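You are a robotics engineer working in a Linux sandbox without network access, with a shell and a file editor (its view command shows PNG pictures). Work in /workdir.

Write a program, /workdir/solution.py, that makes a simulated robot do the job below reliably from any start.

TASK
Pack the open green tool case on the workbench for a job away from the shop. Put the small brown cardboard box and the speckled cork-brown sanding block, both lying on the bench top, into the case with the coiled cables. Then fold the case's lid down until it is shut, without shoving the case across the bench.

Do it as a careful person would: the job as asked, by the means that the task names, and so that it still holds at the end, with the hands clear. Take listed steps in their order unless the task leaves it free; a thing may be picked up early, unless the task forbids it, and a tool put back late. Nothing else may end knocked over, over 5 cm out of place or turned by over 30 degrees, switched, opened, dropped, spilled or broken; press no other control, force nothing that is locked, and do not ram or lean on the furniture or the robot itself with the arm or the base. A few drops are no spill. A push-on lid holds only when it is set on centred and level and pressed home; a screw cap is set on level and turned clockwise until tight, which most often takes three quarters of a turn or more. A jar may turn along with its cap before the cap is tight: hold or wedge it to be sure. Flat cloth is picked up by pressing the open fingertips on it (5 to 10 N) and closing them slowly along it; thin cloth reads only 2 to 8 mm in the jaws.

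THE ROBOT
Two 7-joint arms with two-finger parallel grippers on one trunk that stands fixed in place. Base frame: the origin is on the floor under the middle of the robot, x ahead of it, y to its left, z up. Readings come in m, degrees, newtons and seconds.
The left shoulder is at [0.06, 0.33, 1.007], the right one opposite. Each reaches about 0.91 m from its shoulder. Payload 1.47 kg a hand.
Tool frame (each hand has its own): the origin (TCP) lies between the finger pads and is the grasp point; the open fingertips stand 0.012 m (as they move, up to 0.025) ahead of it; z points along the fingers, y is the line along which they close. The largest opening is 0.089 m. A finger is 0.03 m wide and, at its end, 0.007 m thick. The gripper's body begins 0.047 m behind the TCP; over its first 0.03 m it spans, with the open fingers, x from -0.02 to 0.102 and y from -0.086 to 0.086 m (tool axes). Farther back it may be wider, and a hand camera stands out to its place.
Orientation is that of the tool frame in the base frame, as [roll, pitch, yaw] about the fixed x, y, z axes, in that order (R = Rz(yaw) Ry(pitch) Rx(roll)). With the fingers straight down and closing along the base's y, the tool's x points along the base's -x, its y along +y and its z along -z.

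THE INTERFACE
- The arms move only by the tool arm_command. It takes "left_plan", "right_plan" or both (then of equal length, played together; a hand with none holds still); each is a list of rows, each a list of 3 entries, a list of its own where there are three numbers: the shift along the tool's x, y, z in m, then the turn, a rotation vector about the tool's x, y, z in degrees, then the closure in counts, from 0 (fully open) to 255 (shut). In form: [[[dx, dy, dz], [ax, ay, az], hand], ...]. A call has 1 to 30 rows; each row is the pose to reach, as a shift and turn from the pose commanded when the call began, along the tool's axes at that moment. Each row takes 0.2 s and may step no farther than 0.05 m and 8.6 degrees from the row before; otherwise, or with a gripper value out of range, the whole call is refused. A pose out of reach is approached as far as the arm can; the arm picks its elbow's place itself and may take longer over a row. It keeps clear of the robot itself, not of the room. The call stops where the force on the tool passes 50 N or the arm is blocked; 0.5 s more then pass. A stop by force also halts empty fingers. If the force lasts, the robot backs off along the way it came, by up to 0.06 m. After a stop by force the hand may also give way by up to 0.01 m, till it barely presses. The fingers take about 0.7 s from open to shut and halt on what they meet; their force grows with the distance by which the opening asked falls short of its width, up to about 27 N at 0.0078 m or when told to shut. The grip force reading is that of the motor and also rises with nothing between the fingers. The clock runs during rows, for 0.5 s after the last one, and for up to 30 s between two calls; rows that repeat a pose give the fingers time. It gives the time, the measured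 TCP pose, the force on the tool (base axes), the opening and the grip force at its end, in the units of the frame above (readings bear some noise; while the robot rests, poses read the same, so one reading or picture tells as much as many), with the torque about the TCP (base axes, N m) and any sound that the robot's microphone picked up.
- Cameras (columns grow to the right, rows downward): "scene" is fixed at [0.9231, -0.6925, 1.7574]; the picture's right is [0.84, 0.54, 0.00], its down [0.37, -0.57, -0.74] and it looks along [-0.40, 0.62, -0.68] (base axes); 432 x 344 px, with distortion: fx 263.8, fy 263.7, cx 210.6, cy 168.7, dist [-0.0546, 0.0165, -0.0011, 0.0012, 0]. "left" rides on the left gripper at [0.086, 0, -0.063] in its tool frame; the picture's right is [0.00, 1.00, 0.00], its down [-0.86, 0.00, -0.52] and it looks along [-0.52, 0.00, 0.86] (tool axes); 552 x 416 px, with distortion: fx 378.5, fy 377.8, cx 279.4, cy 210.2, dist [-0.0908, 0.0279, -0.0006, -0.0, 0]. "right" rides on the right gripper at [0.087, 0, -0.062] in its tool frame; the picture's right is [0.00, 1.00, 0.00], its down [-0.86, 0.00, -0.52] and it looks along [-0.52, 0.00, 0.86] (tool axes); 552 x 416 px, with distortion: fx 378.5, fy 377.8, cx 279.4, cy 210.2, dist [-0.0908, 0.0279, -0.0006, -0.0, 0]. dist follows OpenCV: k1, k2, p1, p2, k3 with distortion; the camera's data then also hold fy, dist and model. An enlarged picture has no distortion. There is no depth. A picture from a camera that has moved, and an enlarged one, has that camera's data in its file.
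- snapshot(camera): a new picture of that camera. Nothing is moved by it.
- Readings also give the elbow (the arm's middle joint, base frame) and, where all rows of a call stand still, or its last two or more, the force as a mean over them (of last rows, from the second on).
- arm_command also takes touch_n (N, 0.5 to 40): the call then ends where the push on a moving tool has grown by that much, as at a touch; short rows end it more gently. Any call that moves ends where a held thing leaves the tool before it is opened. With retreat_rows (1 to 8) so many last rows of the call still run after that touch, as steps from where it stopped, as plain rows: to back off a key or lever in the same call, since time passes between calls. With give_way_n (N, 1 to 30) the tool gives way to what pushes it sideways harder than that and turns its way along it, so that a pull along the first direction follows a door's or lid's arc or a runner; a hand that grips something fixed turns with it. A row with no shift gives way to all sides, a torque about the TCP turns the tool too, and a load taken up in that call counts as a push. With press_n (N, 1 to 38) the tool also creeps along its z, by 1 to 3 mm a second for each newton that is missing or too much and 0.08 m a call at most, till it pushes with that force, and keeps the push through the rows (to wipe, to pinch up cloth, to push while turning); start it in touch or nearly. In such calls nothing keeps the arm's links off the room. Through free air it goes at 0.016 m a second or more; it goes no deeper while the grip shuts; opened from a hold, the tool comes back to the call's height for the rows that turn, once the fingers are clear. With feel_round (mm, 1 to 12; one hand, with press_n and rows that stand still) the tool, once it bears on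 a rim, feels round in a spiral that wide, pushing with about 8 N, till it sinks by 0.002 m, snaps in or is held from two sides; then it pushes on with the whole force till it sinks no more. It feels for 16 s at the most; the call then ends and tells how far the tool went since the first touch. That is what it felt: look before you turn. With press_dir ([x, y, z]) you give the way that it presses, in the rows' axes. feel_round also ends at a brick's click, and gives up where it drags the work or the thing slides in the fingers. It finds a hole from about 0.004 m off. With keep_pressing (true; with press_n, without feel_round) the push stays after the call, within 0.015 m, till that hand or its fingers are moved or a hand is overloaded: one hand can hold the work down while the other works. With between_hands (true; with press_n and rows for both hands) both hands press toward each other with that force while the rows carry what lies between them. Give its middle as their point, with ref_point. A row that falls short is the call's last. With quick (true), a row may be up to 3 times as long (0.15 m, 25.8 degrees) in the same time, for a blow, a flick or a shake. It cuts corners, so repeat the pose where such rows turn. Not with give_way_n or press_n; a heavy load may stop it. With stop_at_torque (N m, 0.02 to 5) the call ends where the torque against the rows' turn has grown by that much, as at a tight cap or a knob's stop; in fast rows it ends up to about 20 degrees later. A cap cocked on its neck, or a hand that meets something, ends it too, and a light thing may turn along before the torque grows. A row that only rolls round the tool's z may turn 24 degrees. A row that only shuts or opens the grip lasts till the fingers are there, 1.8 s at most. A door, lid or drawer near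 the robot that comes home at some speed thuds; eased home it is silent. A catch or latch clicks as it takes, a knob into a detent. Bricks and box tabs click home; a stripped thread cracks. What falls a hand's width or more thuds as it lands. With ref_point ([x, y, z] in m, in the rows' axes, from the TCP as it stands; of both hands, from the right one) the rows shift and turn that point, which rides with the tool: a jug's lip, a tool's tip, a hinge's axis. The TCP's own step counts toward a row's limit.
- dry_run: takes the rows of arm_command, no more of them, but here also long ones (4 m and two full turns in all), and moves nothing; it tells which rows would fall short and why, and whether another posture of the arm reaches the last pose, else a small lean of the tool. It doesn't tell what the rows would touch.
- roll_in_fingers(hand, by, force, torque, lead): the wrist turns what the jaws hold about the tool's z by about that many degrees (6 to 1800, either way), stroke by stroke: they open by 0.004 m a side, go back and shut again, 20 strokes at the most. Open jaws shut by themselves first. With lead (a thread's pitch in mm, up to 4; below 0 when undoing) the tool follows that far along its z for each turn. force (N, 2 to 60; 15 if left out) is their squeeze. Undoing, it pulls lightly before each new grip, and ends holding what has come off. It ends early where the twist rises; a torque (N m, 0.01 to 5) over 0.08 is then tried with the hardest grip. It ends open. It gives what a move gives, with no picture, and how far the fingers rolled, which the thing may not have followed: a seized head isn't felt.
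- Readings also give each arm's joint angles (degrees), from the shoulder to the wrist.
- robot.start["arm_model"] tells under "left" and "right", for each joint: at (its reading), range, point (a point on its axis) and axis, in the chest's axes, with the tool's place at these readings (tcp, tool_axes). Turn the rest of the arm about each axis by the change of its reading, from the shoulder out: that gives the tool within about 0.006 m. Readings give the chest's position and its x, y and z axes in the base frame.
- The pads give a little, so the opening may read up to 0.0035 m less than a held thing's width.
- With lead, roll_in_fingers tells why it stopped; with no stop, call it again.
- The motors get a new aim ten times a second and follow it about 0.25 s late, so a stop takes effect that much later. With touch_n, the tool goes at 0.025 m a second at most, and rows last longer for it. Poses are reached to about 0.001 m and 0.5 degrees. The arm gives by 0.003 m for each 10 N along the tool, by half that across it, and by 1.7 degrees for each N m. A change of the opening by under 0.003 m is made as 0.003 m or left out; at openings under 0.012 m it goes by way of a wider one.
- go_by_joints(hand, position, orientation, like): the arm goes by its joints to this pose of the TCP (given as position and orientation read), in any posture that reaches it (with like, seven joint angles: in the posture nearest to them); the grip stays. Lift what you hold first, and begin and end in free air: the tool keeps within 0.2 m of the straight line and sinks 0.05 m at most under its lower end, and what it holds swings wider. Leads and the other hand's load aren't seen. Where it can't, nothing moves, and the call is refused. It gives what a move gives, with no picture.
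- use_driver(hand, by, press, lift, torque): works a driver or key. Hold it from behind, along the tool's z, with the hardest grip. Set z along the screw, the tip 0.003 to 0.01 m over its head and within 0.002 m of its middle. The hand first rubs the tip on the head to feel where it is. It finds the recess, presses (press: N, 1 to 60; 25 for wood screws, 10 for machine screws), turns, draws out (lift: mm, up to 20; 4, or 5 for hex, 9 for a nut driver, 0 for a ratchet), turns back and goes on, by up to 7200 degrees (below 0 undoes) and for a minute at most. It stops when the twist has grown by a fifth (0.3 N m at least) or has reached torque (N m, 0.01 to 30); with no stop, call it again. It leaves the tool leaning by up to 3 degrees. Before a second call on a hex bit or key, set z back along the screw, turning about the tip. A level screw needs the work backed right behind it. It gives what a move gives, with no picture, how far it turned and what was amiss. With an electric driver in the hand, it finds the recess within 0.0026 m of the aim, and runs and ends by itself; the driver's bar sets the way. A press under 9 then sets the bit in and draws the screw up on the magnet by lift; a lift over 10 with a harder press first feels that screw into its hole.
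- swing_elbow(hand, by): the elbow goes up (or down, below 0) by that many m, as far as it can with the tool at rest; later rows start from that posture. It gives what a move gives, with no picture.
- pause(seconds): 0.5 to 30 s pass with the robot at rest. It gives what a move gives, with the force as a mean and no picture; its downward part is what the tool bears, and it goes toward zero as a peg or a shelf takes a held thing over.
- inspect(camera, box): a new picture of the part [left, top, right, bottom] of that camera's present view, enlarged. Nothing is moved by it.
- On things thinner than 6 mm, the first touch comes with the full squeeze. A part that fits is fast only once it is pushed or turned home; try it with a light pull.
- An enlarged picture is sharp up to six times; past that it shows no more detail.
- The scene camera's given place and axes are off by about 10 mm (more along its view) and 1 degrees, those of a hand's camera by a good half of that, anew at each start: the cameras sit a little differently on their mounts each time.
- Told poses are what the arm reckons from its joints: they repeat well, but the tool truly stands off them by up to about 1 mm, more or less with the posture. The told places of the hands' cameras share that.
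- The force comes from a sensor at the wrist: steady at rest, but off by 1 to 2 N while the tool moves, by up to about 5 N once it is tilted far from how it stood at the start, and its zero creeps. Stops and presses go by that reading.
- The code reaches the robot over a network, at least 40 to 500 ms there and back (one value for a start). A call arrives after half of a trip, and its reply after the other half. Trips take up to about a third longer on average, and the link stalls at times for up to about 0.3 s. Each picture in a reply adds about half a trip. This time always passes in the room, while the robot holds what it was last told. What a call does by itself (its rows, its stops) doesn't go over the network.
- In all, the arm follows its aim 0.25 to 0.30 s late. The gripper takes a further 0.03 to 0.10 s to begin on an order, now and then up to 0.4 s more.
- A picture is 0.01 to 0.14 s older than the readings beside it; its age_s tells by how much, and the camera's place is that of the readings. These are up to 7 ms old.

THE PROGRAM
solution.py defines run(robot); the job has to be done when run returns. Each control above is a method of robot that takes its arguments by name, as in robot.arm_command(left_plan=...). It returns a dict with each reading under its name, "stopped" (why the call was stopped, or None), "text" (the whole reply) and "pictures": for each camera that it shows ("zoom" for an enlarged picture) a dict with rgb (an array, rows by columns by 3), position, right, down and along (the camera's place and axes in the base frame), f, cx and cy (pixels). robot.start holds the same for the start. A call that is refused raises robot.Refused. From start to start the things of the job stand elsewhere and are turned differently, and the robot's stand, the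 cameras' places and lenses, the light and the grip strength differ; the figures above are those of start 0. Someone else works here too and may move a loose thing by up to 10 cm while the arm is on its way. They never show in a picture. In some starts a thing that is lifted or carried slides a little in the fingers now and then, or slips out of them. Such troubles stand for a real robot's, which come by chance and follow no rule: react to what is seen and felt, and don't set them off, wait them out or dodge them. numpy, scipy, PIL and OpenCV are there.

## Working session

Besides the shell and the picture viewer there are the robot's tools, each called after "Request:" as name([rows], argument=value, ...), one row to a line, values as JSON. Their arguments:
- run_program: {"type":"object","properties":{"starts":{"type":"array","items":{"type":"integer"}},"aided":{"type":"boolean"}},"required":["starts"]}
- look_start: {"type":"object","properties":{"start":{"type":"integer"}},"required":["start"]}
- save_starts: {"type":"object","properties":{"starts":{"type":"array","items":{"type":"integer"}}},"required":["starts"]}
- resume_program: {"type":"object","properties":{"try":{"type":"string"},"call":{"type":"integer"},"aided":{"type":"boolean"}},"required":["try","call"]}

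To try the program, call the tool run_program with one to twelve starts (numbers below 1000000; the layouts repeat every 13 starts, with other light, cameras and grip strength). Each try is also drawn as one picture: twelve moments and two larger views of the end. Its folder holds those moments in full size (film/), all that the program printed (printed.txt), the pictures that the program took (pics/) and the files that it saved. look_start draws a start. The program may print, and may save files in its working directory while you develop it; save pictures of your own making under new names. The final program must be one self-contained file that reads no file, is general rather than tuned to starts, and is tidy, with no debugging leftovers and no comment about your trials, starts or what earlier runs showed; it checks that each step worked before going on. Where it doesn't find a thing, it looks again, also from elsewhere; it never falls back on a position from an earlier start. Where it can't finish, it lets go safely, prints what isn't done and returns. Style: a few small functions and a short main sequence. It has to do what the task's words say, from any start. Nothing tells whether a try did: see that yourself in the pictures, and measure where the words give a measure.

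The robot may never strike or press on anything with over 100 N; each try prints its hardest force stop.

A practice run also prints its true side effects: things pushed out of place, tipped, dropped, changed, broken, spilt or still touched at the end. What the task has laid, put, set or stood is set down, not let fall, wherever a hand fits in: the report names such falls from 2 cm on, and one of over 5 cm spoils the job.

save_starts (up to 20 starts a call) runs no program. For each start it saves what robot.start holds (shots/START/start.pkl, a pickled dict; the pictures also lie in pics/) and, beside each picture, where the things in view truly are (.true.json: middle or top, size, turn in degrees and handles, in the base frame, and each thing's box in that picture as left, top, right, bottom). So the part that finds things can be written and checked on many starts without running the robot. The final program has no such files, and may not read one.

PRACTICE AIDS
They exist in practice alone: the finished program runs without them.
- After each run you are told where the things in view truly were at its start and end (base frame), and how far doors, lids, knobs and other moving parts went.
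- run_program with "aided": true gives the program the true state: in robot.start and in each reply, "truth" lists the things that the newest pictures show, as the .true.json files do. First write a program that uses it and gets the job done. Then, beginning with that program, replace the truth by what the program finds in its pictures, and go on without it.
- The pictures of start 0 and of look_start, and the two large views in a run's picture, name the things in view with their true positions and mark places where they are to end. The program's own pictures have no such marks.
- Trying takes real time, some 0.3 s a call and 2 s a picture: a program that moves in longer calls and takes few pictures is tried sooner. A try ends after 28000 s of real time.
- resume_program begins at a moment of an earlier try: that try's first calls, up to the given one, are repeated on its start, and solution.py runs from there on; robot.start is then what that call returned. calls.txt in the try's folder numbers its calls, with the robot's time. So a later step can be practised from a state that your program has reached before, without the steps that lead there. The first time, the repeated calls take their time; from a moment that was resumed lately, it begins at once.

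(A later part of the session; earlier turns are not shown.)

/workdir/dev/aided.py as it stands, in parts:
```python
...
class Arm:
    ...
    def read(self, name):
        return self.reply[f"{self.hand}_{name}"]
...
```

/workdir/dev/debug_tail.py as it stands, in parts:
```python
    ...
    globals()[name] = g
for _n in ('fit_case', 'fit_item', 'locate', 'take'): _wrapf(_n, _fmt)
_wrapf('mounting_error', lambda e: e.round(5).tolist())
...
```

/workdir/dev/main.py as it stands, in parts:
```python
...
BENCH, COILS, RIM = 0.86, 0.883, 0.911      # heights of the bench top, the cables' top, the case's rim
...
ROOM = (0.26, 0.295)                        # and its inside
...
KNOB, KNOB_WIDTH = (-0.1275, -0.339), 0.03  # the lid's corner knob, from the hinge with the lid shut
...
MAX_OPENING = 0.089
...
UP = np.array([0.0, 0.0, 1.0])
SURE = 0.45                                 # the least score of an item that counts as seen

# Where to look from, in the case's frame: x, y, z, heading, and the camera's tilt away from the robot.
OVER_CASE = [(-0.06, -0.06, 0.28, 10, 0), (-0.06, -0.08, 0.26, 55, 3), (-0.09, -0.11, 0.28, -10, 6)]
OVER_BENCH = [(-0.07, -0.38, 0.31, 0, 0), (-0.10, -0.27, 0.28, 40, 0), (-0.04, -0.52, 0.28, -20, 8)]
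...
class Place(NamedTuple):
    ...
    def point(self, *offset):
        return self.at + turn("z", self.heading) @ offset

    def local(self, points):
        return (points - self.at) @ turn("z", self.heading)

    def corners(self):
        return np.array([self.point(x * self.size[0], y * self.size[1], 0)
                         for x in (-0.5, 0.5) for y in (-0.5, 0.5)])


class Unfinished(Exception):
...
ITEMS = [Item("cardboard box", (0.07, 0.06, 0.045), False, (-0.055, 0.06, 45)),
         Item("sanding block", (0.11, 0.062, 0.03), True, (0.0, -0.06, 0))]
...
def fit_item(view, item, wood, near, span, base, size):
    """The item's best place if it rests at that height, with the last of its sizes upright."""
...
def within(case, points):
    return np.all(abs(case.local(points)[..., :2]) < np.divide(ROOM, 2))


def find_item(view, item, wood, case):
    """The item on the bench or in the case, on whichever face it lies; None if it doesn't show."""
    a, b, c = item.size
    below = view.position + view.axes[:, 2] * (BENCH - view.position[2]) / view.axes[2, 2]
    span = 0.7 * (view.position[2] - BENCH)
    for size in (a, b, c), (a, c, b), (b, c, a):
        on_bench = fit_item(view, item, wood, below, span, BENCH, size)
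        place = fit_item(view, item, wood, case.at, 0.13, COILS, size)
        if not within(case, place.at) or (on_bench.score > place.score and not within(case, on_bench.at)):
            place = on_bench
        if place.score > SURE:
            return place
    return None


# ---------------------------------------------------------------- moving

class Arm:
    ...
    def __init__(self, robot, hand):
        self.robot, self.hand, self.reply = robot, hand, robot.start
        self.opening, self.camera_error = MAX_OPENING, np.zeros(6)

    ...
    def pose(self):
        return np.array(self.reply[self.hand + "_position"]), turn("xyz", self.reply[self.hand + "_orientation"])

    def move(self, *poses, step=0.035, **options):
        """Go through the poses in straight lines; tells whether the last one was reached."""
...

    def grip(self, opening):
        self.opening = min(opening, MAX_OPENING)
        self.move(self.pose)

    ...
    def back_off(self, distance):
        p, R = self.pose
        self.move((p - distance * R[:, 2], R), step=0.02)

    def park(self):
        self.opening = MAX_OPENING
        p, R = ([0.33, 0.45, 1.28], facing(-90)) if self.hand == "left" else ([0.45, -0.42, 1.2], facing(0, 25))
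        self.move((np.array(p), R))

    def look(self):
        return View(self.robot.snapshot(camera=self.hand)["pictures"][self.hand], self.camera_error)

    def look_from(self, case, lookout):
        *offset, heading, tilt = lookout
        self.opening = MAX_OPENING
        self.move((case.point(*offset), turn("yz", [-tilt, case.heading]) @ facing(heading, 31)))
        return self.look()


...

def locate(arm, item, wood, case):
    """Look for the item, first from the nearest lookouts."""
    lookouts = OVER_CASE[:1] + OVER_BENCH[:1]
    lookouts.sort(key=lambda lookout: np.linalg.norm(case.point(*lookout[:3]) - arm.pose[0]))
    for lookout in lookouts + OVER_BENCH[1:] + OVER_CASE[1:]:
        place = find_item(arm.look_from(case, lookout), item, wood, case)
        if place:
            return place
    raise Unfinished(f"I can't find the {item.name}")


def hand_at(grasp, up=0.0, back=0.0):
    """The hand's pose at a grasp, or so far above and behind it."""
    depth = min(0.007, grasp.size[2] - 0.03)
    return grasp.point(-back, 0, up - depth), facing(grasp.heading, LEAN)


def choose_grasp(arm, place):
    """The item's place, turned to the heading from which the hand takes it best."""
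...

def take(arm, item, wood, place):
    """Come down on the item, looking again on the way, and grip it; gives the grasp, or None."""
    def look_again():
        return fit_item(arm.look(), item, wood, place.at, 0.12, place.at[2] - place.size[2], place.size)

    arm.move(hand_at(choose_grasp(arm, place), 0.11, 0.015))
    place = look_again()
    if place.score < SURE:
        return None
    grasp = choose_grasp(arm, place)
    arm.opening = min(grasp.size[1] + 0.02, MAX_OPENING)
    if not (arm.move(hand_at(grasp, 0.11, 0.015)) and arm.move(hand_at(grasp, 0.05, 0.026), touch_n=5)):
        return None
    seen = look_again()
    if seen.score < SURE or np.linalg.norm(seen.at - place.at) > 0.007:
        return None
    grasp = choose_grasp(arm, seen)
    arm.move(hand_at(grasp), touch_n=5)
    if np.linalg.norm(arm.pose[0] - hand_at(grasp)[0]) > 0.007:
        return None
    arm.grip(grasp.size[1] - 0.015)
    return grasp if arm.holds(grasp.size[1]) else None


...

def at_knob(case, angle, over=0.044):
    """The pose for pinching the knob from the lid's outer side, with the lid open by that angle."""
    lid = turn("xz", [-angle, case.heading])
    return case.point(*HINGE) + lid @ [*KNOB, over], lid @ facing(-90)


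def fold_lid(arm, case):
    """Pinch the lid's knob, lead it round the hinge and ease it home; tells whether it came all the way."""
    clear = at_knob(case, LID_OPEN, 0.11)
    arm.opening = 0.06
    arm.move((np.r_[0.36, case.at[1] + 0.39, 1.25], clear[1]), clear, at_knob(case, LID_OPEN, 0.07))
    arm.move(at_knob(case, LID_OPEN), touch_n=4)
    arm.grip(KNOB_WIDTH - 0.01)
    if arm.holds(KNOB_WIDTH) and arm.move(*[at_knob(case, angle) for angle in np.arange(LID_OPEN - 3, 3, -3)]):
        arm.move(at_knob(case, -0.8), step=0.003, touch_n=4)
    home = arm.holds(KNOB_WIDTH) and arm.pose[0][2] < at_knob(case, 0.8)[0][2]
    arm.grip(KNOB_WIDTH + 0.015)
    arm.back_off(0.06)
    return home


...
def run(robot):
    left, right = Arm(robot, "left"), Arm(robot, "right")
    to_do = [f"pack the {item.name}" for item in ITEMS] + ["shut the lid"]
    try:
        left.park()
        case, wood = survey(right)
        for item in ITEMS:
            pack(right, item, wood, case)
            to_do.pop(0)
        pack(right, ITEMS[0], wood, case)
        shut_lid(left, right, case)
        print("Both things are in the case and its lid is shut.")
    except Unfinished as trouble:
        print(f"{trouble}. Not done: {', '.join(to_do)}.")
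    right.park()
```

```bash
cd /workdir && cut -c1-230 runs/009_start13/log.txt
```

```text
3.5 left [0.33, 0.45, 1.28] dz 0.0000 err 0.0006  True None [7, -21, -19, 81, -7, 118, -104] elb [0.0, 0.35, 1.3] [0.3, -0.1, -0.4] 0.0887 0.1 
    fit_case [] [0.6279, 0.061, 0.911] h0.8 (0.285, 0.32) s0.27
    fit_case [] [0.6176, 0.0826, 0.911] h0.0 (0.285, 0.32) s0.29
    fit_case [] [0.615, 0.081, 0.911] h0.0 (0.285, 0.32) s0.38
7.2 right [0.485, -0.129, 1.151] dz -0.0001 err 0.0006 str 0.552 True None [40, 1, -21, 86, 11, 93, -142] elb [0.11, -0.31, 1.3] [-0.2, -0.1, 0.2] 0.0887 0.1 
10.7 right [0.555, -0.129, 1.171] dz 0.0000 err 0.0009 str 0.481 True None [35, -10, -20, 106, 25, 57, -96] elb [0.07, -0.35, 1.3] [0.0, 0.4, 0.0] 0.0887 0.1 
14.3 right [0.585, -0.259, 1.201] dz 0.0002 err 0.0005 str 0.398 True None [10, -22, -3, 127, 15, 22, -32] elb [-0.0, -0.34, 1.3] [0.4, 0.1, 0.1] 0.0887 0.1 
17.7 right [0.575, -0.409, 1.201] dz -0.0004 err 0.0011 str 0.458 True None [-23, -18, 15, 113, -7, 46, 28] elb [0.02, -0.3, 1.3] [0.2, 0.1, 0.5] 0.0887 0.2 
20.2 right [0.545, -0.299, 1.221] dz 0.0001 err 0.0013 str 0.485 True None [-11, -19, 12, 106, 3, 61, 0] elb [0.01, -0.31, 1.3] [0.2, 0.3, 0.2] 0.0887 0.2 
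23.5 right [0.555, 0.001, 1.171] dz -0.0005 err 0.0024 str 0.523 True None [8, 1, 22, 94, 12, 54, -29] elb [0.11, -0.3, 1.3] [0.3, -0.1, 0.1] 0.0887 0.0 
    mounting_error [] [-0.00101, -2e-05, -0.00069, 0.005, 0.00134, -0.00459]
27.1 right [0.555, 0.021, 1.191] dz 0.0004 err 0.0006 str 0.559 True None [16, 6, 25, 83, -20, 64, 36] elb [0.13, -0.28, 1.29] [0.3, 0.0, 0.1] 0.0887 0.0 
    fit_case [] [0.6397, 0.0843, 0.911] h0.0 (0.285, 0.32) s0.66
    survey [] ('[0.6397, 0.0843, 0.911] h0.0 (0.285, 0.32) s0.66', [5.171566486358643, 0.18341895937919617, 0.2884358763694763])
29.2 right [0.58, 0.024, 1.191] dz -0.0001 err 0.0006 str 0.575 True None [17, 12, 25, 77, -23, 66, 36] elb [0.16, -0.27, 1.28] [0.3, 0.2, 0.0] 0.0887 0.1 
    fit_item ['cardboard box'] [0.751, -0.1422, 0.905] h98.0 (0.07, 0.06, 0.045) s0.32
    fit_item ['cardboard box'] [0.8037, 0.1491, 0.928] h63.0 (0.07, 0.06, 0.045) s0.22
    fit_item ['cardboard box'] [0.7397, -0.14, 0.92] h107.0 (0.07, 0.045, 0.06) s0.37
    fit_item ['cardboard box'] [0.7911, 0.149, 0.943] h65.0 (0.07, 0.045, 0.06) s0.22
    fit_item ['cardboard box'] [0.7371, -0.1335, 0.93] h100.0 (0.06, 0.045, 0.07) s0.37
    fit_item ['cardboard box'] [0.7891, 0.1488, 0.953] h78.0 (0.06, 0.045, 0.07) s0.25
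33.7 right [0.57, -0.296, 1.221] dz -0.0006 err 0.0012 str 0.501 True None [0, -14, 3, 102, 0, 60, 3] elb [0.04, -0.33, 1.3] [0.5, 0.2, 0.4] 0.0887 0.0 
    fit_item ['cardboard box'] [0.6896, -0.4493, 0.905] h9.0 (0.07, 0.06, 0.045) s0.60
    fit_item ['cardboard box'] [0.7555, -0.0493, 0.928] h174.0 (0.07, 0.06, 0.045) s0.03
    locate ['cardboard box'] [0.6896, -0.4493, 0.905] h9.0 (0.07, 0.06, 0.045) s0.60
37.4 right [0.675, -0.452, 1.008] dz -0.0005 err 0.0006 str 0.520 True None [-8, 15, -6, 96, 12, 49, -28] elb [0.19, -0.35, 1.28] [0.1, 0.3, 0.4] 0.0887 0.0 
    fit_item ['cardboard box'] [0.6905, -0.4491, 0.905] h9.0 (0.07, 0.06, 0.045) s0.66
39.2 right [0.676, -0.451, 1.008] dz 0.0006 err 0.0009 str 0.521 True None [-8, 16, -6, 96, 12, 50, -29] elb [0.19, -0.35, 1.27] [0.1, 0.3, 0.5] 0.0799 0.1 
42.7 right [0.665, -0.453, 0.948] dz -0.0001 err 0.0003 str 0.490 True None [-8, 17, -5, 104, 13, 40, -31] elb [0.19, -0.35, 1.27] [0.3, 0.3, 0.1] 0.0799 0.0 
    fit_item ['cardboard box'] [0.6905, -0.4491, 0.905] h9.0 (0.07, 0.06, 0.045) s0.61
46.7 right [0.691, -0.449, 0.898] dz -0.0003 err 0.0006 str 0.501 True None [-8, 24, -4, 102, 15, 35, -32] elb [0.23, -0.36, 1.25] [-0.2, 0.1, 0.3] 0.0799 0.0 
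48.4 right [0.691, -0.449, 0.898] dz 0.0002 err 0.0004 str 0.501 True None [-8, 25, -4, 101, 15, 35, -32] elb [0.23, -0.36, 1.25] [-0.3, 0.2, 0.7] 0.0589 24.0 
    take ['cardboard box'] [0.6905, -0.4491, 0.905] h9.0 (0.07, 0.06, 0.045) s0.00
50.7 right [0.691, -0.449, 0.998] dz 0.0000 err 0.0004 str 0.530 True None [-8, 18, -5, 94, 12, 49, -28] elb [0.2, -0.36, 1.27] [-0.1, 0.3, -0.7] 0.0589 24.3 
52.2 right [0.585, 0.144, 0.998] dz 0.0010 err 0.5109 str 0.586 False stopped in row 4 (right hand): the held thing left the tool; the comma [-2, 13, -2, 101, 9, 46, -23] elb [0.18, -0.34, 1.28] [0.2, 0.8, 0.6] 0.0448 0.2 thud
53.7 right [0.674, -0.359, 0.999] dz 0.0001 err 0.0004 str 0.503 True None [-2, 13, -2, 101, 9, 46, -23] elb [0.18, -0.34, 1.28] [0.5, 0.0, -0.1] 0.0628 0.0 
55.7 right [0.648, -0.365, 1.074] dz -0.0001 err 0.0004 str 0.514 True None [-2, 6, -3, 98, 8, 56, -23] elb [0.14, -0.34, 1.29] [0.2, 0.2, 0.2] 0.0628 0.0 
58.0 right [0.57, -0.296, 1.221] dz 0.0011 err 0.0013 str 0.501 True None [0, -14, 3, 101, -1, 61, 4] elb [0.04, -0.33, 1.3] [0.3, 0.3, 0.1] 0.0887 0.2 
    fit_item ['cardboard box'] [0.6849, -0.4037, 0.905] h12.0 (0.07, 0.06, 0.045) s0.64
    fit_item ['cardboard box'] [0.7635, -0.05, 0.928] h85.0 (0.07, 0.06, 0.045) s0.02
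    locate ['cardboard box'] [0.6849, -0.4037, 0.905] h12.0 (0.07, 0.06, 0.045) s0.64
61.5 right [0.67, -0.407, 1.008] dz -0.0009 err 0.0018 str 0.509 True None [-5, 13, -4, 99, 10, 48, -27] elb [0.18, -0.34, 1.28] [0.2, 0.1, 0.1] 0.0887 0.0 
    fit_item ['cardboard box'] [0.6871, -0.4044, 0.905] h12.0 (0.07, 0.06, 0.045) s0.66
63.4 right [0.672, -0.407, 1.008] dz 0.0002 err 0.0005 str 0.511 True None [-4, 13, -4, 99, 10, 48, -27] elb [0.18, -0.34, 1.28] [0.1, 0.0, -0.1] 0.0799 0.1 
66.9 right [0.662, -0.41, 0.948] dz -0.0000 err 0.0004 str 0.480 True None [-5, 14, -4, 107, 13, 39, -30] elb [0.18, -0.35, 1.28] [0.2, 0.0, 0.3] 0.0799 0.0 
    fit_item ['cardboard box'] [0.6863, -0.4056, 0.905] h12.0 (0.07, 0.06, 0.045) s0.60
70.8 right [0.686, -0.406, 0.898] dz 0.0002 err 0.0003 str 0.490 True None [-5, 22, -3, 105, 14, 34, -30] elb [0.22, -0.35, 1.26] [-0.1, 0.0, 0.1] 0.0799 0.0 
72.5 right [0.686, -0.405, 0.898] dz 0.0003 err 0.0004 str 0.490 True None [-5, 22, -3, 105, 14, 33, -30] elb [0.22, -0.35, 1.26] [-0.5, -0.5, 0.8] 0.0589 23.9 
    take ['cardboard box'] [0.6863, -0.4056, 0.905] h12.0 (0.07, 0.06, 0.045) s0.00
74.5 right [0.686, -0.406, 0.998] dz -0.0004 err 0.0005 str 0.519 True None [-5, 17, -4, 96, 11, 48, -27] elb [0.2, -0.35, 1.27] [0.5, -0.1, -0.5] 0.0589 23.8 
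80.2 right [0.585, 0.144, 0.998] dz -0.0008 err 0.0011 str 0.586 True None [32, 32, 13, 74, -7, 53, 1] elb [0.22, -0.21, 1.22] [0.1, 0.2, -0.2] 0.0589 23.8 
81.6 right [0.585, 0.144, 0.961] dz 0.0003 err 0.0013 str 0.574 True None [32, 33, 13, 78, -8, 48, 1] elb [0.23, -0.21, 1.22] [-0.2, -0.1, -0.5] 0.0589 24.3 
84.5 right [0.585, 0.144, 0.901] dz 0.0301 err 0.0301 str 0.561 False stopped in row 10 (right hand): the force on the tool changed by as mu [32, 35, 12, 81, -8, 44, 1] elb [0.23, -0.21, 1.22] [0.2, 0.5, 0.4] 0.0589 23.8 
85.9 right [0.585, 0.144, 0.931] dz 0.0000 err 0.0001 str 0.567 True None [32, 35, 12, 81, -8, 44, 1] elb [0.23, -0.21, 1.22] [0.2, 0.1, 0.1] 0.0769 0.0 
87.7 right [0.566, 0.125, 1.006] dz -0.0005 err 0.0006 str 0.564 True None [30, 26, 14, 82, -6, 51, 0] elb [0.21, -0.23, 1.25] [0.2, 0.4, 0.2] 0.0769 0.0 
90.2 right [0.58, 0.024, 1.191] dz 0.0004 err 0.0007 str 0.575 True None [34, 10, 6, 78, -17, 64, 33] elb [0.15, -0.27, 1.28] [0.3, 0.0, 0.4] 0.0887 0.0 
    fit_item ['cardboard box'] [0.5842, 0.1524, 0.905] h45.0 (0.07, 0.06, 0.045) s0.66
    fit_item ['cardboard box'] [0.5867, 0.1458, 0.928] h45.0 (0.07, 0.06, 0.045) s0.77
    locate ['cardboard box'] [0.5867, 0.1458, 0.928] h45.0 (0.07, 0.06, 0.045) s0.77
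92.2 right [0.58, 0.024, 1.191] dz 0.0004 err 0.0007 str 0.575 True None [34, 11, 6, 77, -17, 65, 33] elb [0.15, -0.26, 1.28] [0.4, 0.4, 0.2] 0.0887 0.1 
    fit_item ['sanding block'] [0.5856, -0.2639, 0.89] h4.0 (0.11, 0.062, 0.03) s0.35
    fit_item ['sanding block'] [0.5994, 0.1468, 0.913] h66.0 (0.11, 0.062, 0.03) s0.08
    fit_item ['sanding block'] [0.5875, -0.2386, 0.922] h9.0 (0.11, 0.03, 0.062) s0.43
    fit_item ['sanding block'] [0.5939, 0.1364, 0.945] h172.0 (0.11, 0.03, 0.062) s0.08
    fit_item ['sanding block'] [0.578, -0.1997, 0.97] h174.0 (0.062, 0.03, 0.11) s0.45
    fit_item ['sanding block'] [0.5965, 0.1176, 0.993] h48.0 (0.062, 0.03, 0.11) s0.20
97.0 right [0.57, -0.296, 1.221] dz 0.0006 err 0.0017 str 0.501 True None [17, -15, -10, 102, -7, 61, 9] elb [0.04, -0.35, 1.3] [0.2, 0.3, 0.1] 0.0887 0.1 
    fit_item ['sanding block'] [0.581, -0.2826, 0.89] h5.0 (0.11, 0.062, 0.03) s0.75
    fit_item ['sanding block'] [0.6088, -0.1041, 0.913] h32.0 (0.11, 0.062, 0.03) s0.01
    locate ['sanding block'] [0.581, -0.2826, 0.89] h5.0 (0.11, 0.062, 0.03) s0.75
100.4 right [0.566, -0.284, 1.0] dz 0.0005 err 0.0008 str 0.405 True None [18, -7, -12, 126, -2, 41, 1] elb [0.08, -0.34, 1.3] [-0.2, 0.0, 0.1] 0.0887 0.1 
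    fit_item ['sanding block'] [0.581, -0.2826, 0.89] h5.0 (0.11, 0.062, 0.03) s0.73
102.2 right [0.566, -0.284, 1.0] dz -0.0005 err 0.0008 str 0.405 True None [17, -7, -12, 126, -2, 41, 2] elb [0.08, -0.34, 1.3] [0.4, 0.2, -0.1] 0.0821 0.0 
105.7 right [0.555, -0.285, 0.94] dz 0.0001 err 0.0002 str 0.369 True None [17, -5, -12, 134, -2, 30, 2] elb [0.09, -0.33, 1.3] [0.1, 0.3, 0.4] 0.0821 0.1 
    fit_item ['sanding block'] [0.583, -0.2824, 0.89] h4.0 (0.11, 0.062, 0.03) s0.74
109.7 right [0.583, -0.282, 0.89] dz -0.0003 err 0.0006 str 0.380 True None [17, 5, -12, 131, 1, 23, 0] elb [0.14, -0.32, 1.29] [0.1, 0.5, -0.1] 0.0821 0.1 
111.4 right [0.584, -0.282, 0.89] dz 0.0002 err 0.0003 str 0.381 True None [17, 5, -12, 131, 1, 23, 0] elb [0.14, -0.32, 1.29] [-0.1, 0.2, 0.0] 0.0619 23.7 
    take ['sanding block'] [0.583, -0.2824, 0.89] h4.0 (0.11, 0.062, 0.03) s0.00
113.3 right [0.583, -0.282, 0.99] dz -0.0075 err 0.0076 str 0.415 False stopped in row 6 (right hand): the held thing left the tool; the comma [17, -3, -11, 124, -1, 38, 2] elb [0.1, -0.33, 1.3] [-0.1, 0.0, -0.2] 0.0468 0.2 
114.8 right [0.582, -0.282, 0.982] dz 0.0001 err 0.0002 str 0.411 True None [17, -3, -11, 124, -1, 38, 2] elb [0.1, -0.33, 1.3] [0.2, -0.1, -0.1] 0.0648 0.0 
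116.6 right [0.555, -0.284, 1.058] dz 0.0004 err 0.0005 str 0.428 True None [17, -11, -10, 120, -3, 50, 3] elb [0.05, -0.34, 1.3] [0.4, 0.2, 0.2] 0.0648 0.0 
118.7 right [0.57, -0.296, 1.221] dz -0.0004 err 0.0008 str 0.501 True None [15, -14, -8, 101, -5, 61, 7] elb [0.04, -0.34, 1.3] [0.4, 0.1, 0.4] 0.0887 0.0 
    fit_item ['sanding block'] [0.5834, -0.2843, 0.89] h3.0 (0.11, 0.062, 0.03) s0.76
    fit_item ['sanding block'] [0.7029, -0.0943, 0.913] h153.0 (0.11, 0.062, 0.03) s0.02
    locate ['sanding block'] [0.5834, -0.2843, 0.89] h3.0 (0.11, 0.062, 0.03) s0.76
122.0 right [0.568, -0.285, 1.0] dz -0.0004 err 0.0010 str 0.407 True None [14, -7, -9, 126, -3, 40, 4] elb [0.08, -0.33, 1.3] [0.2, 0.2, 0.3] 0.0887 0.1 
    fit_item ['sanding block'] [0.5845, -0.2852, 0.89] h2.0 (0.11, 0.062, 0.03) s0.72
123.9 right [0.569, -0.286, 1.0] dz -0.0002 err 0.0007 str 0.407 True None [14, -6, -9, 125, -3, 41, 5] elb [0.08, -0.33, 1.3] [0.3, 0.1, 0.3] 0.0821 0.1 
127.4 right [0.558, -0.286, 0.94] dz 0.0007 err 0.0012 str 0.372 True None [14, -4, -9, 133, -3, 31, 6] elb [0.09, -0.33, 1.3] [0.2, 0.1, 0.4] 0.0821 0.0 
    fit_item ['sanding block'] [0.5855, -0.2852, 0.89] h3.0 (0.11, 0.062, 0.03) s0.71
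131.3 right [0.585, -0.285, 0.89] dz 0.0002 err 0.0006 str 0.382 True None [13, 5, -9, 131, 0, 23, 1] elb [0.14, -0.32, 1.29] [0.3, 0.1, 0.5] 0.0821 0.2 
133.0 right [0.586, -0.286, 0.89] dz 0.0001 err 0.0001 str 0.382 True None [14, 5, -9, 131, 0, 23, 1] elb [0.14, -0.32, 1.29] [0.5, 0.2, 0.4] 0.0619 23.5 
    take ['sanding block'] [0.5855, -0.2852, 0.89] h3.0 (0.11, 0.062, 0.03) s0.00
135.1 right [0.585, -0.285, 0.99] dz 0.0002 err 0.0003 str 0.417 True None [13, -3, -8, 123, -1, 39, 3] elb [0.1, -0.33, 1.3] [0.3, 0.1, -0.5] 0.0619 24.1 
138.7 right [0.64, 0.024, 0.99] dz -0.0008 err 0.0014 str 0.570 True None [35, 28, -1, 80, -13, 55, 40] elb [0.21, -0.22, 1.24] [0.0, 0.4, -0.1] 0.0619 23.6 
140.2 right [0.64, 0.024, 0.953] dz -0.0001 err 0.0002 str 0.558 True None [35, 30, -1, 83, -13, 50, 42] elb [0.22, -0.22, 1.23] [0.2, 0.2, -0.1] 0.0619 23.7 
143.2 right [0.64, 0.024, 0.893] dz 0.0250 err 0.0250 str 0.545 False stopped in row 11 (right hand): the force on the tool changed by as mu [35, 32, -1, 86, -14, 46, 42] elb [0.22, -0.22, 1.23] [0.3, 0.1, 0.6] 0.0619 23.8 
144.7 right [0.64, 0.024, 0.918] dz 0.0000 err 0.0001 str 0.551 True None [35, 31, -1, 87, -14, 45, 43] elb [0.22, -0.22, 1.23] [0.3, 0.0, 0.2] 0.0799 0.0 
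146.5 right [0.613, 0.024, 0.993] dz 0.0004 err 0.0007 str 0.550 True None [36, 23, 0, 87, -14, 53, 42] elb [0.19, -0.23, 1.25] [0.3, 0.1, 0.3] 0.0799 0.1 
148.8 right [0.58, 0.024, 1.191] dz 0.0007 err 0.0011 str 0.575 True None [37, 11, 1, 77, -16, 64, 32] elb [0.15, -0.26, 1.28] [0.2, 0.4, 0.5] 0.0887 0.0 
    fit_item ['sanding block'] [0.6384, 0.0246, 0.89] h0.0 (0.11, 0.062, 0.03) s0.75
    fit_item ['sanding block'] [0.6377, 0.0253, 0.913] h0.0 (0.11, 0.062, 0.03) s0.93
    locate ['sanding block'] [0.6377, 0.0253, 0.913] h0.0 (0.11, 0.062, 0.03) s0.93
151.0 right [0.58, 0.024, 1.191] dz -0.0011 err 0.0012 str 0.575 True None [37, 10, 1, 78, -16, 64, 33] elb [0.14, -0.26, 1.28] [0.6, 0.1, 0.3] 0.0887 0.1 
    fit_item ['cardboard box'] [0.5845, 0.1522, 0.905] h45.0 (0.07, 0.06, 0.045) s0.67
    fit_item ['cardboard box'] [0.5867, 0.1458, 0.928] h45.0 (0.07, 0.06, 0.045) s0.78
    locate ['cardboard box'] [0.5867, 0.1458, 0.928] h45.0 (0.07, 0.06, 0.045) s0.78
153.1 right [0.58, 0.024, 1.191] dz 0.0000 err 0.0001 str 0.575 True None [37, 10, 1, 77, -16, 64, 32] elb [0.14, -0.26, 1.28] [0.4, 0.4, 0.2] 0.0887 0.0 
    fit_case [] [0.6397, 0.0843, 0.911] h0.0 (0.285, 0.32) s0.62
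157.8 right [0.45, -0.42, 1.2] dz 0.0019 err 0.0020 str 0.449 True None [22, -35, -24, 115, -14, 72, 0] elb [-0.05, -0.4, 1.27] [0.3, 0.4, 0.1] 0.0887 0.1 
163.2 left [0.512, 0.4, 1.223] dz 0.0001 err 0.0009  True None [-4, 26, -44, 95, 102, 145, -109] elb [0.22, 0.38, 1.25] [0.2, -0.1, 1.1] 0.0599 0.1 
165.3 left [0.512, 0.375, 1.23] dz 0.0000 err 0.0008  True None [-1, 22, -44, 98, 100, 141, -110] elb [0.2, 0.37, 1.26] [0.4, -0.3, 1.1] 0.0599 0.0 
166.9 left [0.511, 0.374, 1.23] dz 0.0000 err 0.0003  True None [-1, 22, -44, 98, 100, 141, -110] elb [0.2, 0.37, 1.26] [0.9, 0.6, 1.3] 0.0301 23.6 
175.6 left [0.512, -0.088, 0.993] dz 0.0005 err 0.0005  True None [50, 25, -12, 79, 10, 71, -53] elb [0.18, 0.2, 1.25] [0.2, 2.6, -1.9] 0.0301 23.5 
179.4 left [0.512, -0.095, 0.953] dz 0.0042 err 0.0043  False stopped in row 15 (left hand): the force on the tool changed by as muc [52, 31, -12, 76, 7, 72, -50] elb [0.19, 0.18, 1.23] [0.3, 1.6, -0.1] 0.0301 23.2 
180.8 left [0.512, -0.095, 0.958] dz 0.0000 err 0.0000  True None [52, 31, -12, 76, 7, 72, -50] elb [0.19, 0.18, 1.23] [0.3, 0.0, -0.3] 0.0448 0.1 
182.5 left [0.512, -0.095, 1.017] dz -0.0001 err 0.0002  True None [51, 31, -12, 67, 6, 82, -50] elb [0.19, 0.18, 1.23] [0.1, 0.0, -0.3] 0.0448 0.1 
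    fold_lid [] True
187.3 left [0.33, 0.45, 1.28] dz 0.0004 err 0.0011  True None [39, -28, -34, 80, -18, 121, -91] elb [0.0, 0.42, 1.29] [0.1, -0.2, -0.6] 0.0887 0.2 
191.3 right [0.58, 0.024, 1.191] dz -0.0003 err 0.0015 str 0.575 True None [34, 10, 5, 78, -17, 64, 33] elb [0.15, -0.26, 1.29] [0.2, 0.4, 0.2] 0.0887 0.2 
    lid_covers [] True
195.8 right [0.45, -0.42, 1.2] dz 0.0009 err 0.0012 str 0.449 True None [21, -35, -24, 115, -13, 72, 0] elb [-0.05, -0.4, 1.27] [0.4, -0.2, -0.3] 0.0887 0.1 
```

View /workdir/runs/009_start13/film.png

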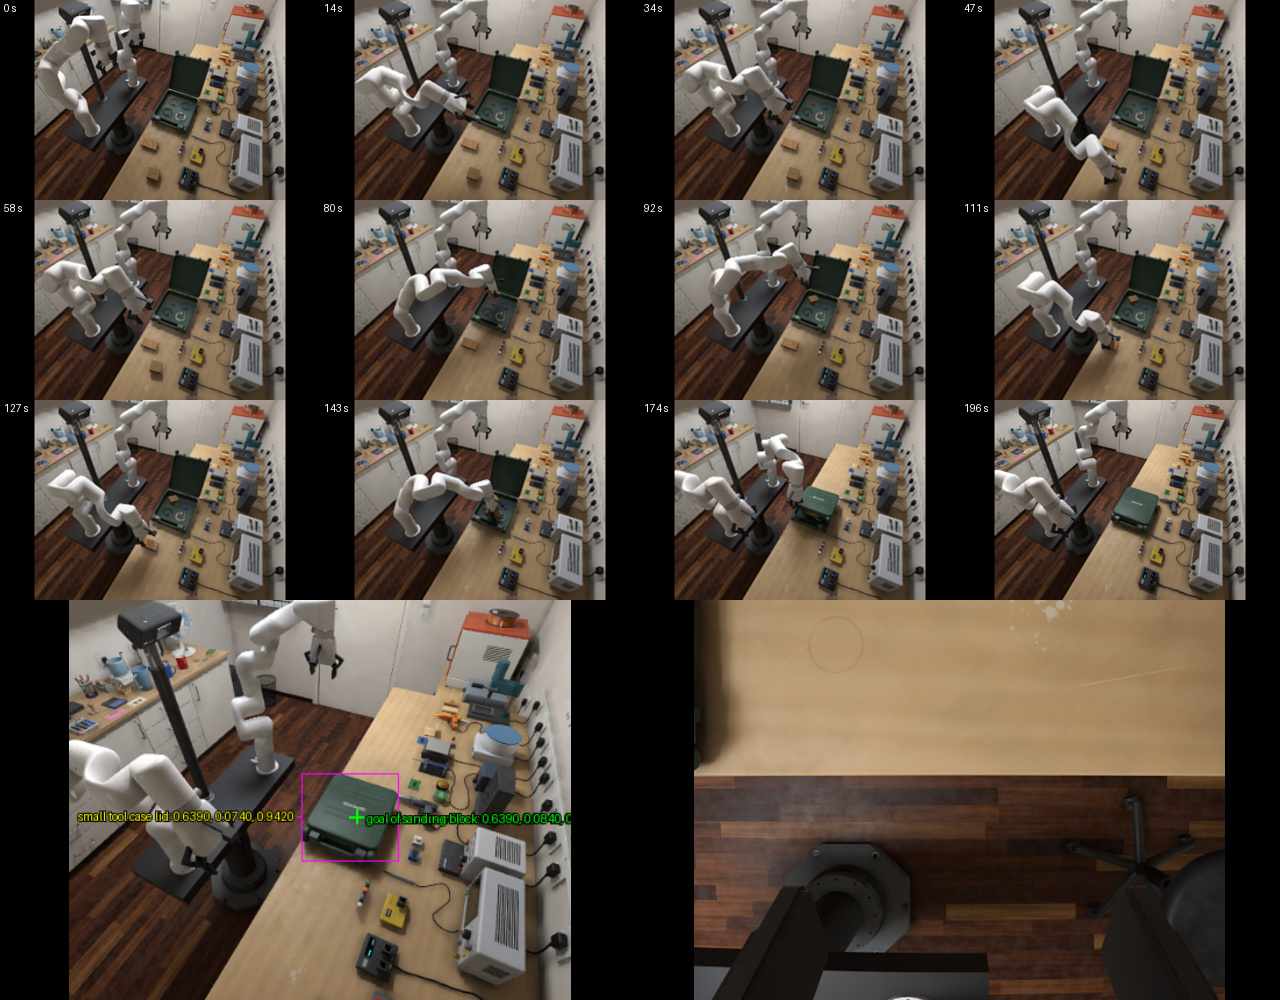

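```bash
cd /workdir && python - <<'E'
s=open('dev/main.py').read()
def sub(a,b,new):
    global s
    i=s.index(a); j=s.index(b,i); s=s[:i]+new+s[j:]
s=s.replace("SURE = 0.45                                 # the least score of an item that counts as seen\n",
 "LIKELY, SURE = 0.36, 0.5                    # scores of a sighting: worth a closer look, and good enough\n")
sub("def find_item(","# ---------------------------------------------------------------- moving",'''def find_item(view, item, wood, case):
    """The item's likeliest place in a view: on the bench or in the case, and on any of its faces."""
    a, b, c = item.size
    height = view.position[2] - BENCH
    middle = view.position - view.axes[:, 2] * height / view.axes[2, 2]
    places = [Place(middle, 0, item.size)]
    for size in (a, b, c), (a, c, b), (b, c, a):
        on_bench = fit_item(view, item, wood, middle, 0.7 * height, BENCH, size)
        in_case = fit_item(view, item, wood, case.at, 0.13, COILS, size)
        places += [on_bench] * (not within(case, on_bench.at)) + [in_case] * within(case, in_case.at)
    return max(places, key=lambda place: place.score)


''')
s=s.replace("    return np.all(abs(case.local(points)[..., :2]) < np.divide(ROOM, 2))","    return bool(np.all(abs(case.local(points)[..., :2]) < np.divide(ROOM, 2)))")
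s=s.replace("self.opening, self.camera_error = MAX_OPENING, np.zeros(6)","self.opening, self.gripped, self.camera_error = MAX_OPENING, 0.0, np.zeros(6)")
sub("    def grip(self","    def park(",'''    def grip(self, width):
        """Shut the fingers on something that wide; tells whether it is there."""
        self.gripped, self.opening = width, width - 0.015
        self.move(self.pose)
        return self.holds()

    def holds(self):
        return abs(self.reply[self.hand + "_width"] - self.gripped) < 0.006

    def let_go(self, distance):
        """Open just clear of what was gripped and draw back along the fingers."""
        if self.gripped:
            self.opening = min(max(self.gripped, self.reply[self.hand + "_width"]) + 0.016, MAX_OPENING)
            self.gripped = 0.0
            self.move(self.pose)
        p, R = self.pose
        self.move((p - distance * R[:, 2], R), step=0.02)

''')
sub("def locate(","def hand_at(",'''def locate(arm, item, wood, case):
    """Look for the item, first from the nearest lookouts; a doubtful sighting gets a look from right above."""
    lookouts = OVER_CASE[:1] + OVER_BENCH[:1]
    lookouts.sort(key=lambda lookout: np.linalg.norm(case.point(*lookout[:3]) - arm.pose[0]))
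    for lookout in lookouts + OVER_BENCH[1:] + OVER_CASE[1:]:
        place = find_item(arm.look_from(case, lookout), item, wood, case)
        if LIKELY < place.score < SURE:
            x, y, _ = np.clip(case.local(place.at), (-0.12, -0.6, 0), (0.12, 0.0, 0))
            place = find_item(arm.look_from(case, (x - 0.04, y, 0.24, 0, 0)), item, wood, case)
        if place.score >= SURE:
            return place
    raise Unfinished(f"I can't find the {item.name}")


''')
sub("def take(","def at_knob(",'''def take(arm, item, wood, case, place):
    """Come down on the item, looking again on the way, and grip it; gives the grasp, or None."""
    arm.move(hand_at(choose_grasp(arm, place), 0.11, 0.015))
    place = find_item(arm.look(), item, wood, case)
    if place.score < SURE:
        return None
    grasp = choose_grasp(arm, place)
    arm.opening = min(grasp.size[1] + 0.02, MAX_OPENING)
    if not (arm.move(hand_at(grasp, 0.11, 0.015)) and arm.move(hand_at(grasp, 0.05, 0.026), touch_n=5)):
        return None
    seen = fit_item(arm.look(), item, wood, place.at, 0.12, place.at[2] - place.size[2], place.size)
    if seen.score < LIKELY or np.linalg.norm(seen.at - place.at) > 0.007:
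        return None
    grasp = choose_grasp(arm, seen)
    arm.move(hand_at(grasp), touch_n=5)
    arrived = np.linalg.norm(arm.pose[0] - hand_at(grasp)[0]) < 0.007
    return grasp if arrived and arm.grip(grasp.size[1]) else None


def above(place):
    """The hand's pose over a place, with the held item clear of the case's wall and latches."""
    return hand_at(place, BENCH + 0.10 + place.size[2] - place.at[2])


def set_down(arm, place):
    """Lower the held item till it is borne; tells whether it was still in the fingers then."""
    if arm.holds() and arm.move(hand_at(place, 0.04), step=0.02):
        arm.move(hand_at(place, -0.02), step=0.004, touch_n=3)
    return arm.holds()


def carry(arm, case, grasp, target):
    """Bring the held item to the target along the case's middle line, or else put it back."""
    _, y, z = case.local(grasp.at)
    way = hand_at(grasp, 0.04), above(grasp._replace(at=case.point(0, y, z))), above(target)
    if arm.move(*way, step=0.025):
        return set_down(arm, target)
    if arm.holds():
        arm.move(above(grasp), step=0.025)
        set_down(arm, grasp)
    return False


def pack(arm, item, wood, case):
    """Keep at the item until it has been set down at its spot and is seen lying there."""
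    x, y, heading = item.spot
    place = locate(arm, item, wood, case)
    for _ in range(7):
        grasp = take(arm, item, wood, case, place)
        laid = False
        if grasp:
            spot = Place(case.point(x, y, COILS + grasp.size[2] - RIM), case.heading + heading, grasp.size)
            laid = carry(arm, case, grasp, spot)
        arm.let_go(0.08)
        place = locate(arm, item, wood, case)
        if laid and np.linalg.norm(place.at - spot.at) < 0.03:
            break
    if not within(case, place.corners()):
        raise Unfinished(f"I can't get the {item.name} into the case")


''')
s=s.replace('''    arm.grip(KNOB_WIDTH - 0.01)
    if arm.holds(KNOB_WIDTH) and arm.move''','''    if arm.grip(KNOB_WIDTH) and arm.move''').replace("home = arm.holds(KNOB_WIDTH)","home = arm.holds()").replace('''    arm.grip(KNOB_WIDTH + 0.015)
    arm.back_off(0.06)
''','''    arm.let_go(0.06)
''')
s=s.replace("        pack(right, ITEMS[0], wood, case)\n","""        for item in ITEMS:
            if not within(case, locate(right, item, wood, case).corners()):
                pack(right, item, wood, case)
""")
open('dev/main.py','w').write(s)
E
sed -i "s/('fit_case', 'fit_item', 'locate', 'take')/('fit_case', 'find_item', 'locate', 'take')/" dev/debug_tail.py
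cat dev/main.py dev/debug_tail.py > solution.py && python -c "import solution"
```

```text
(no output)
```

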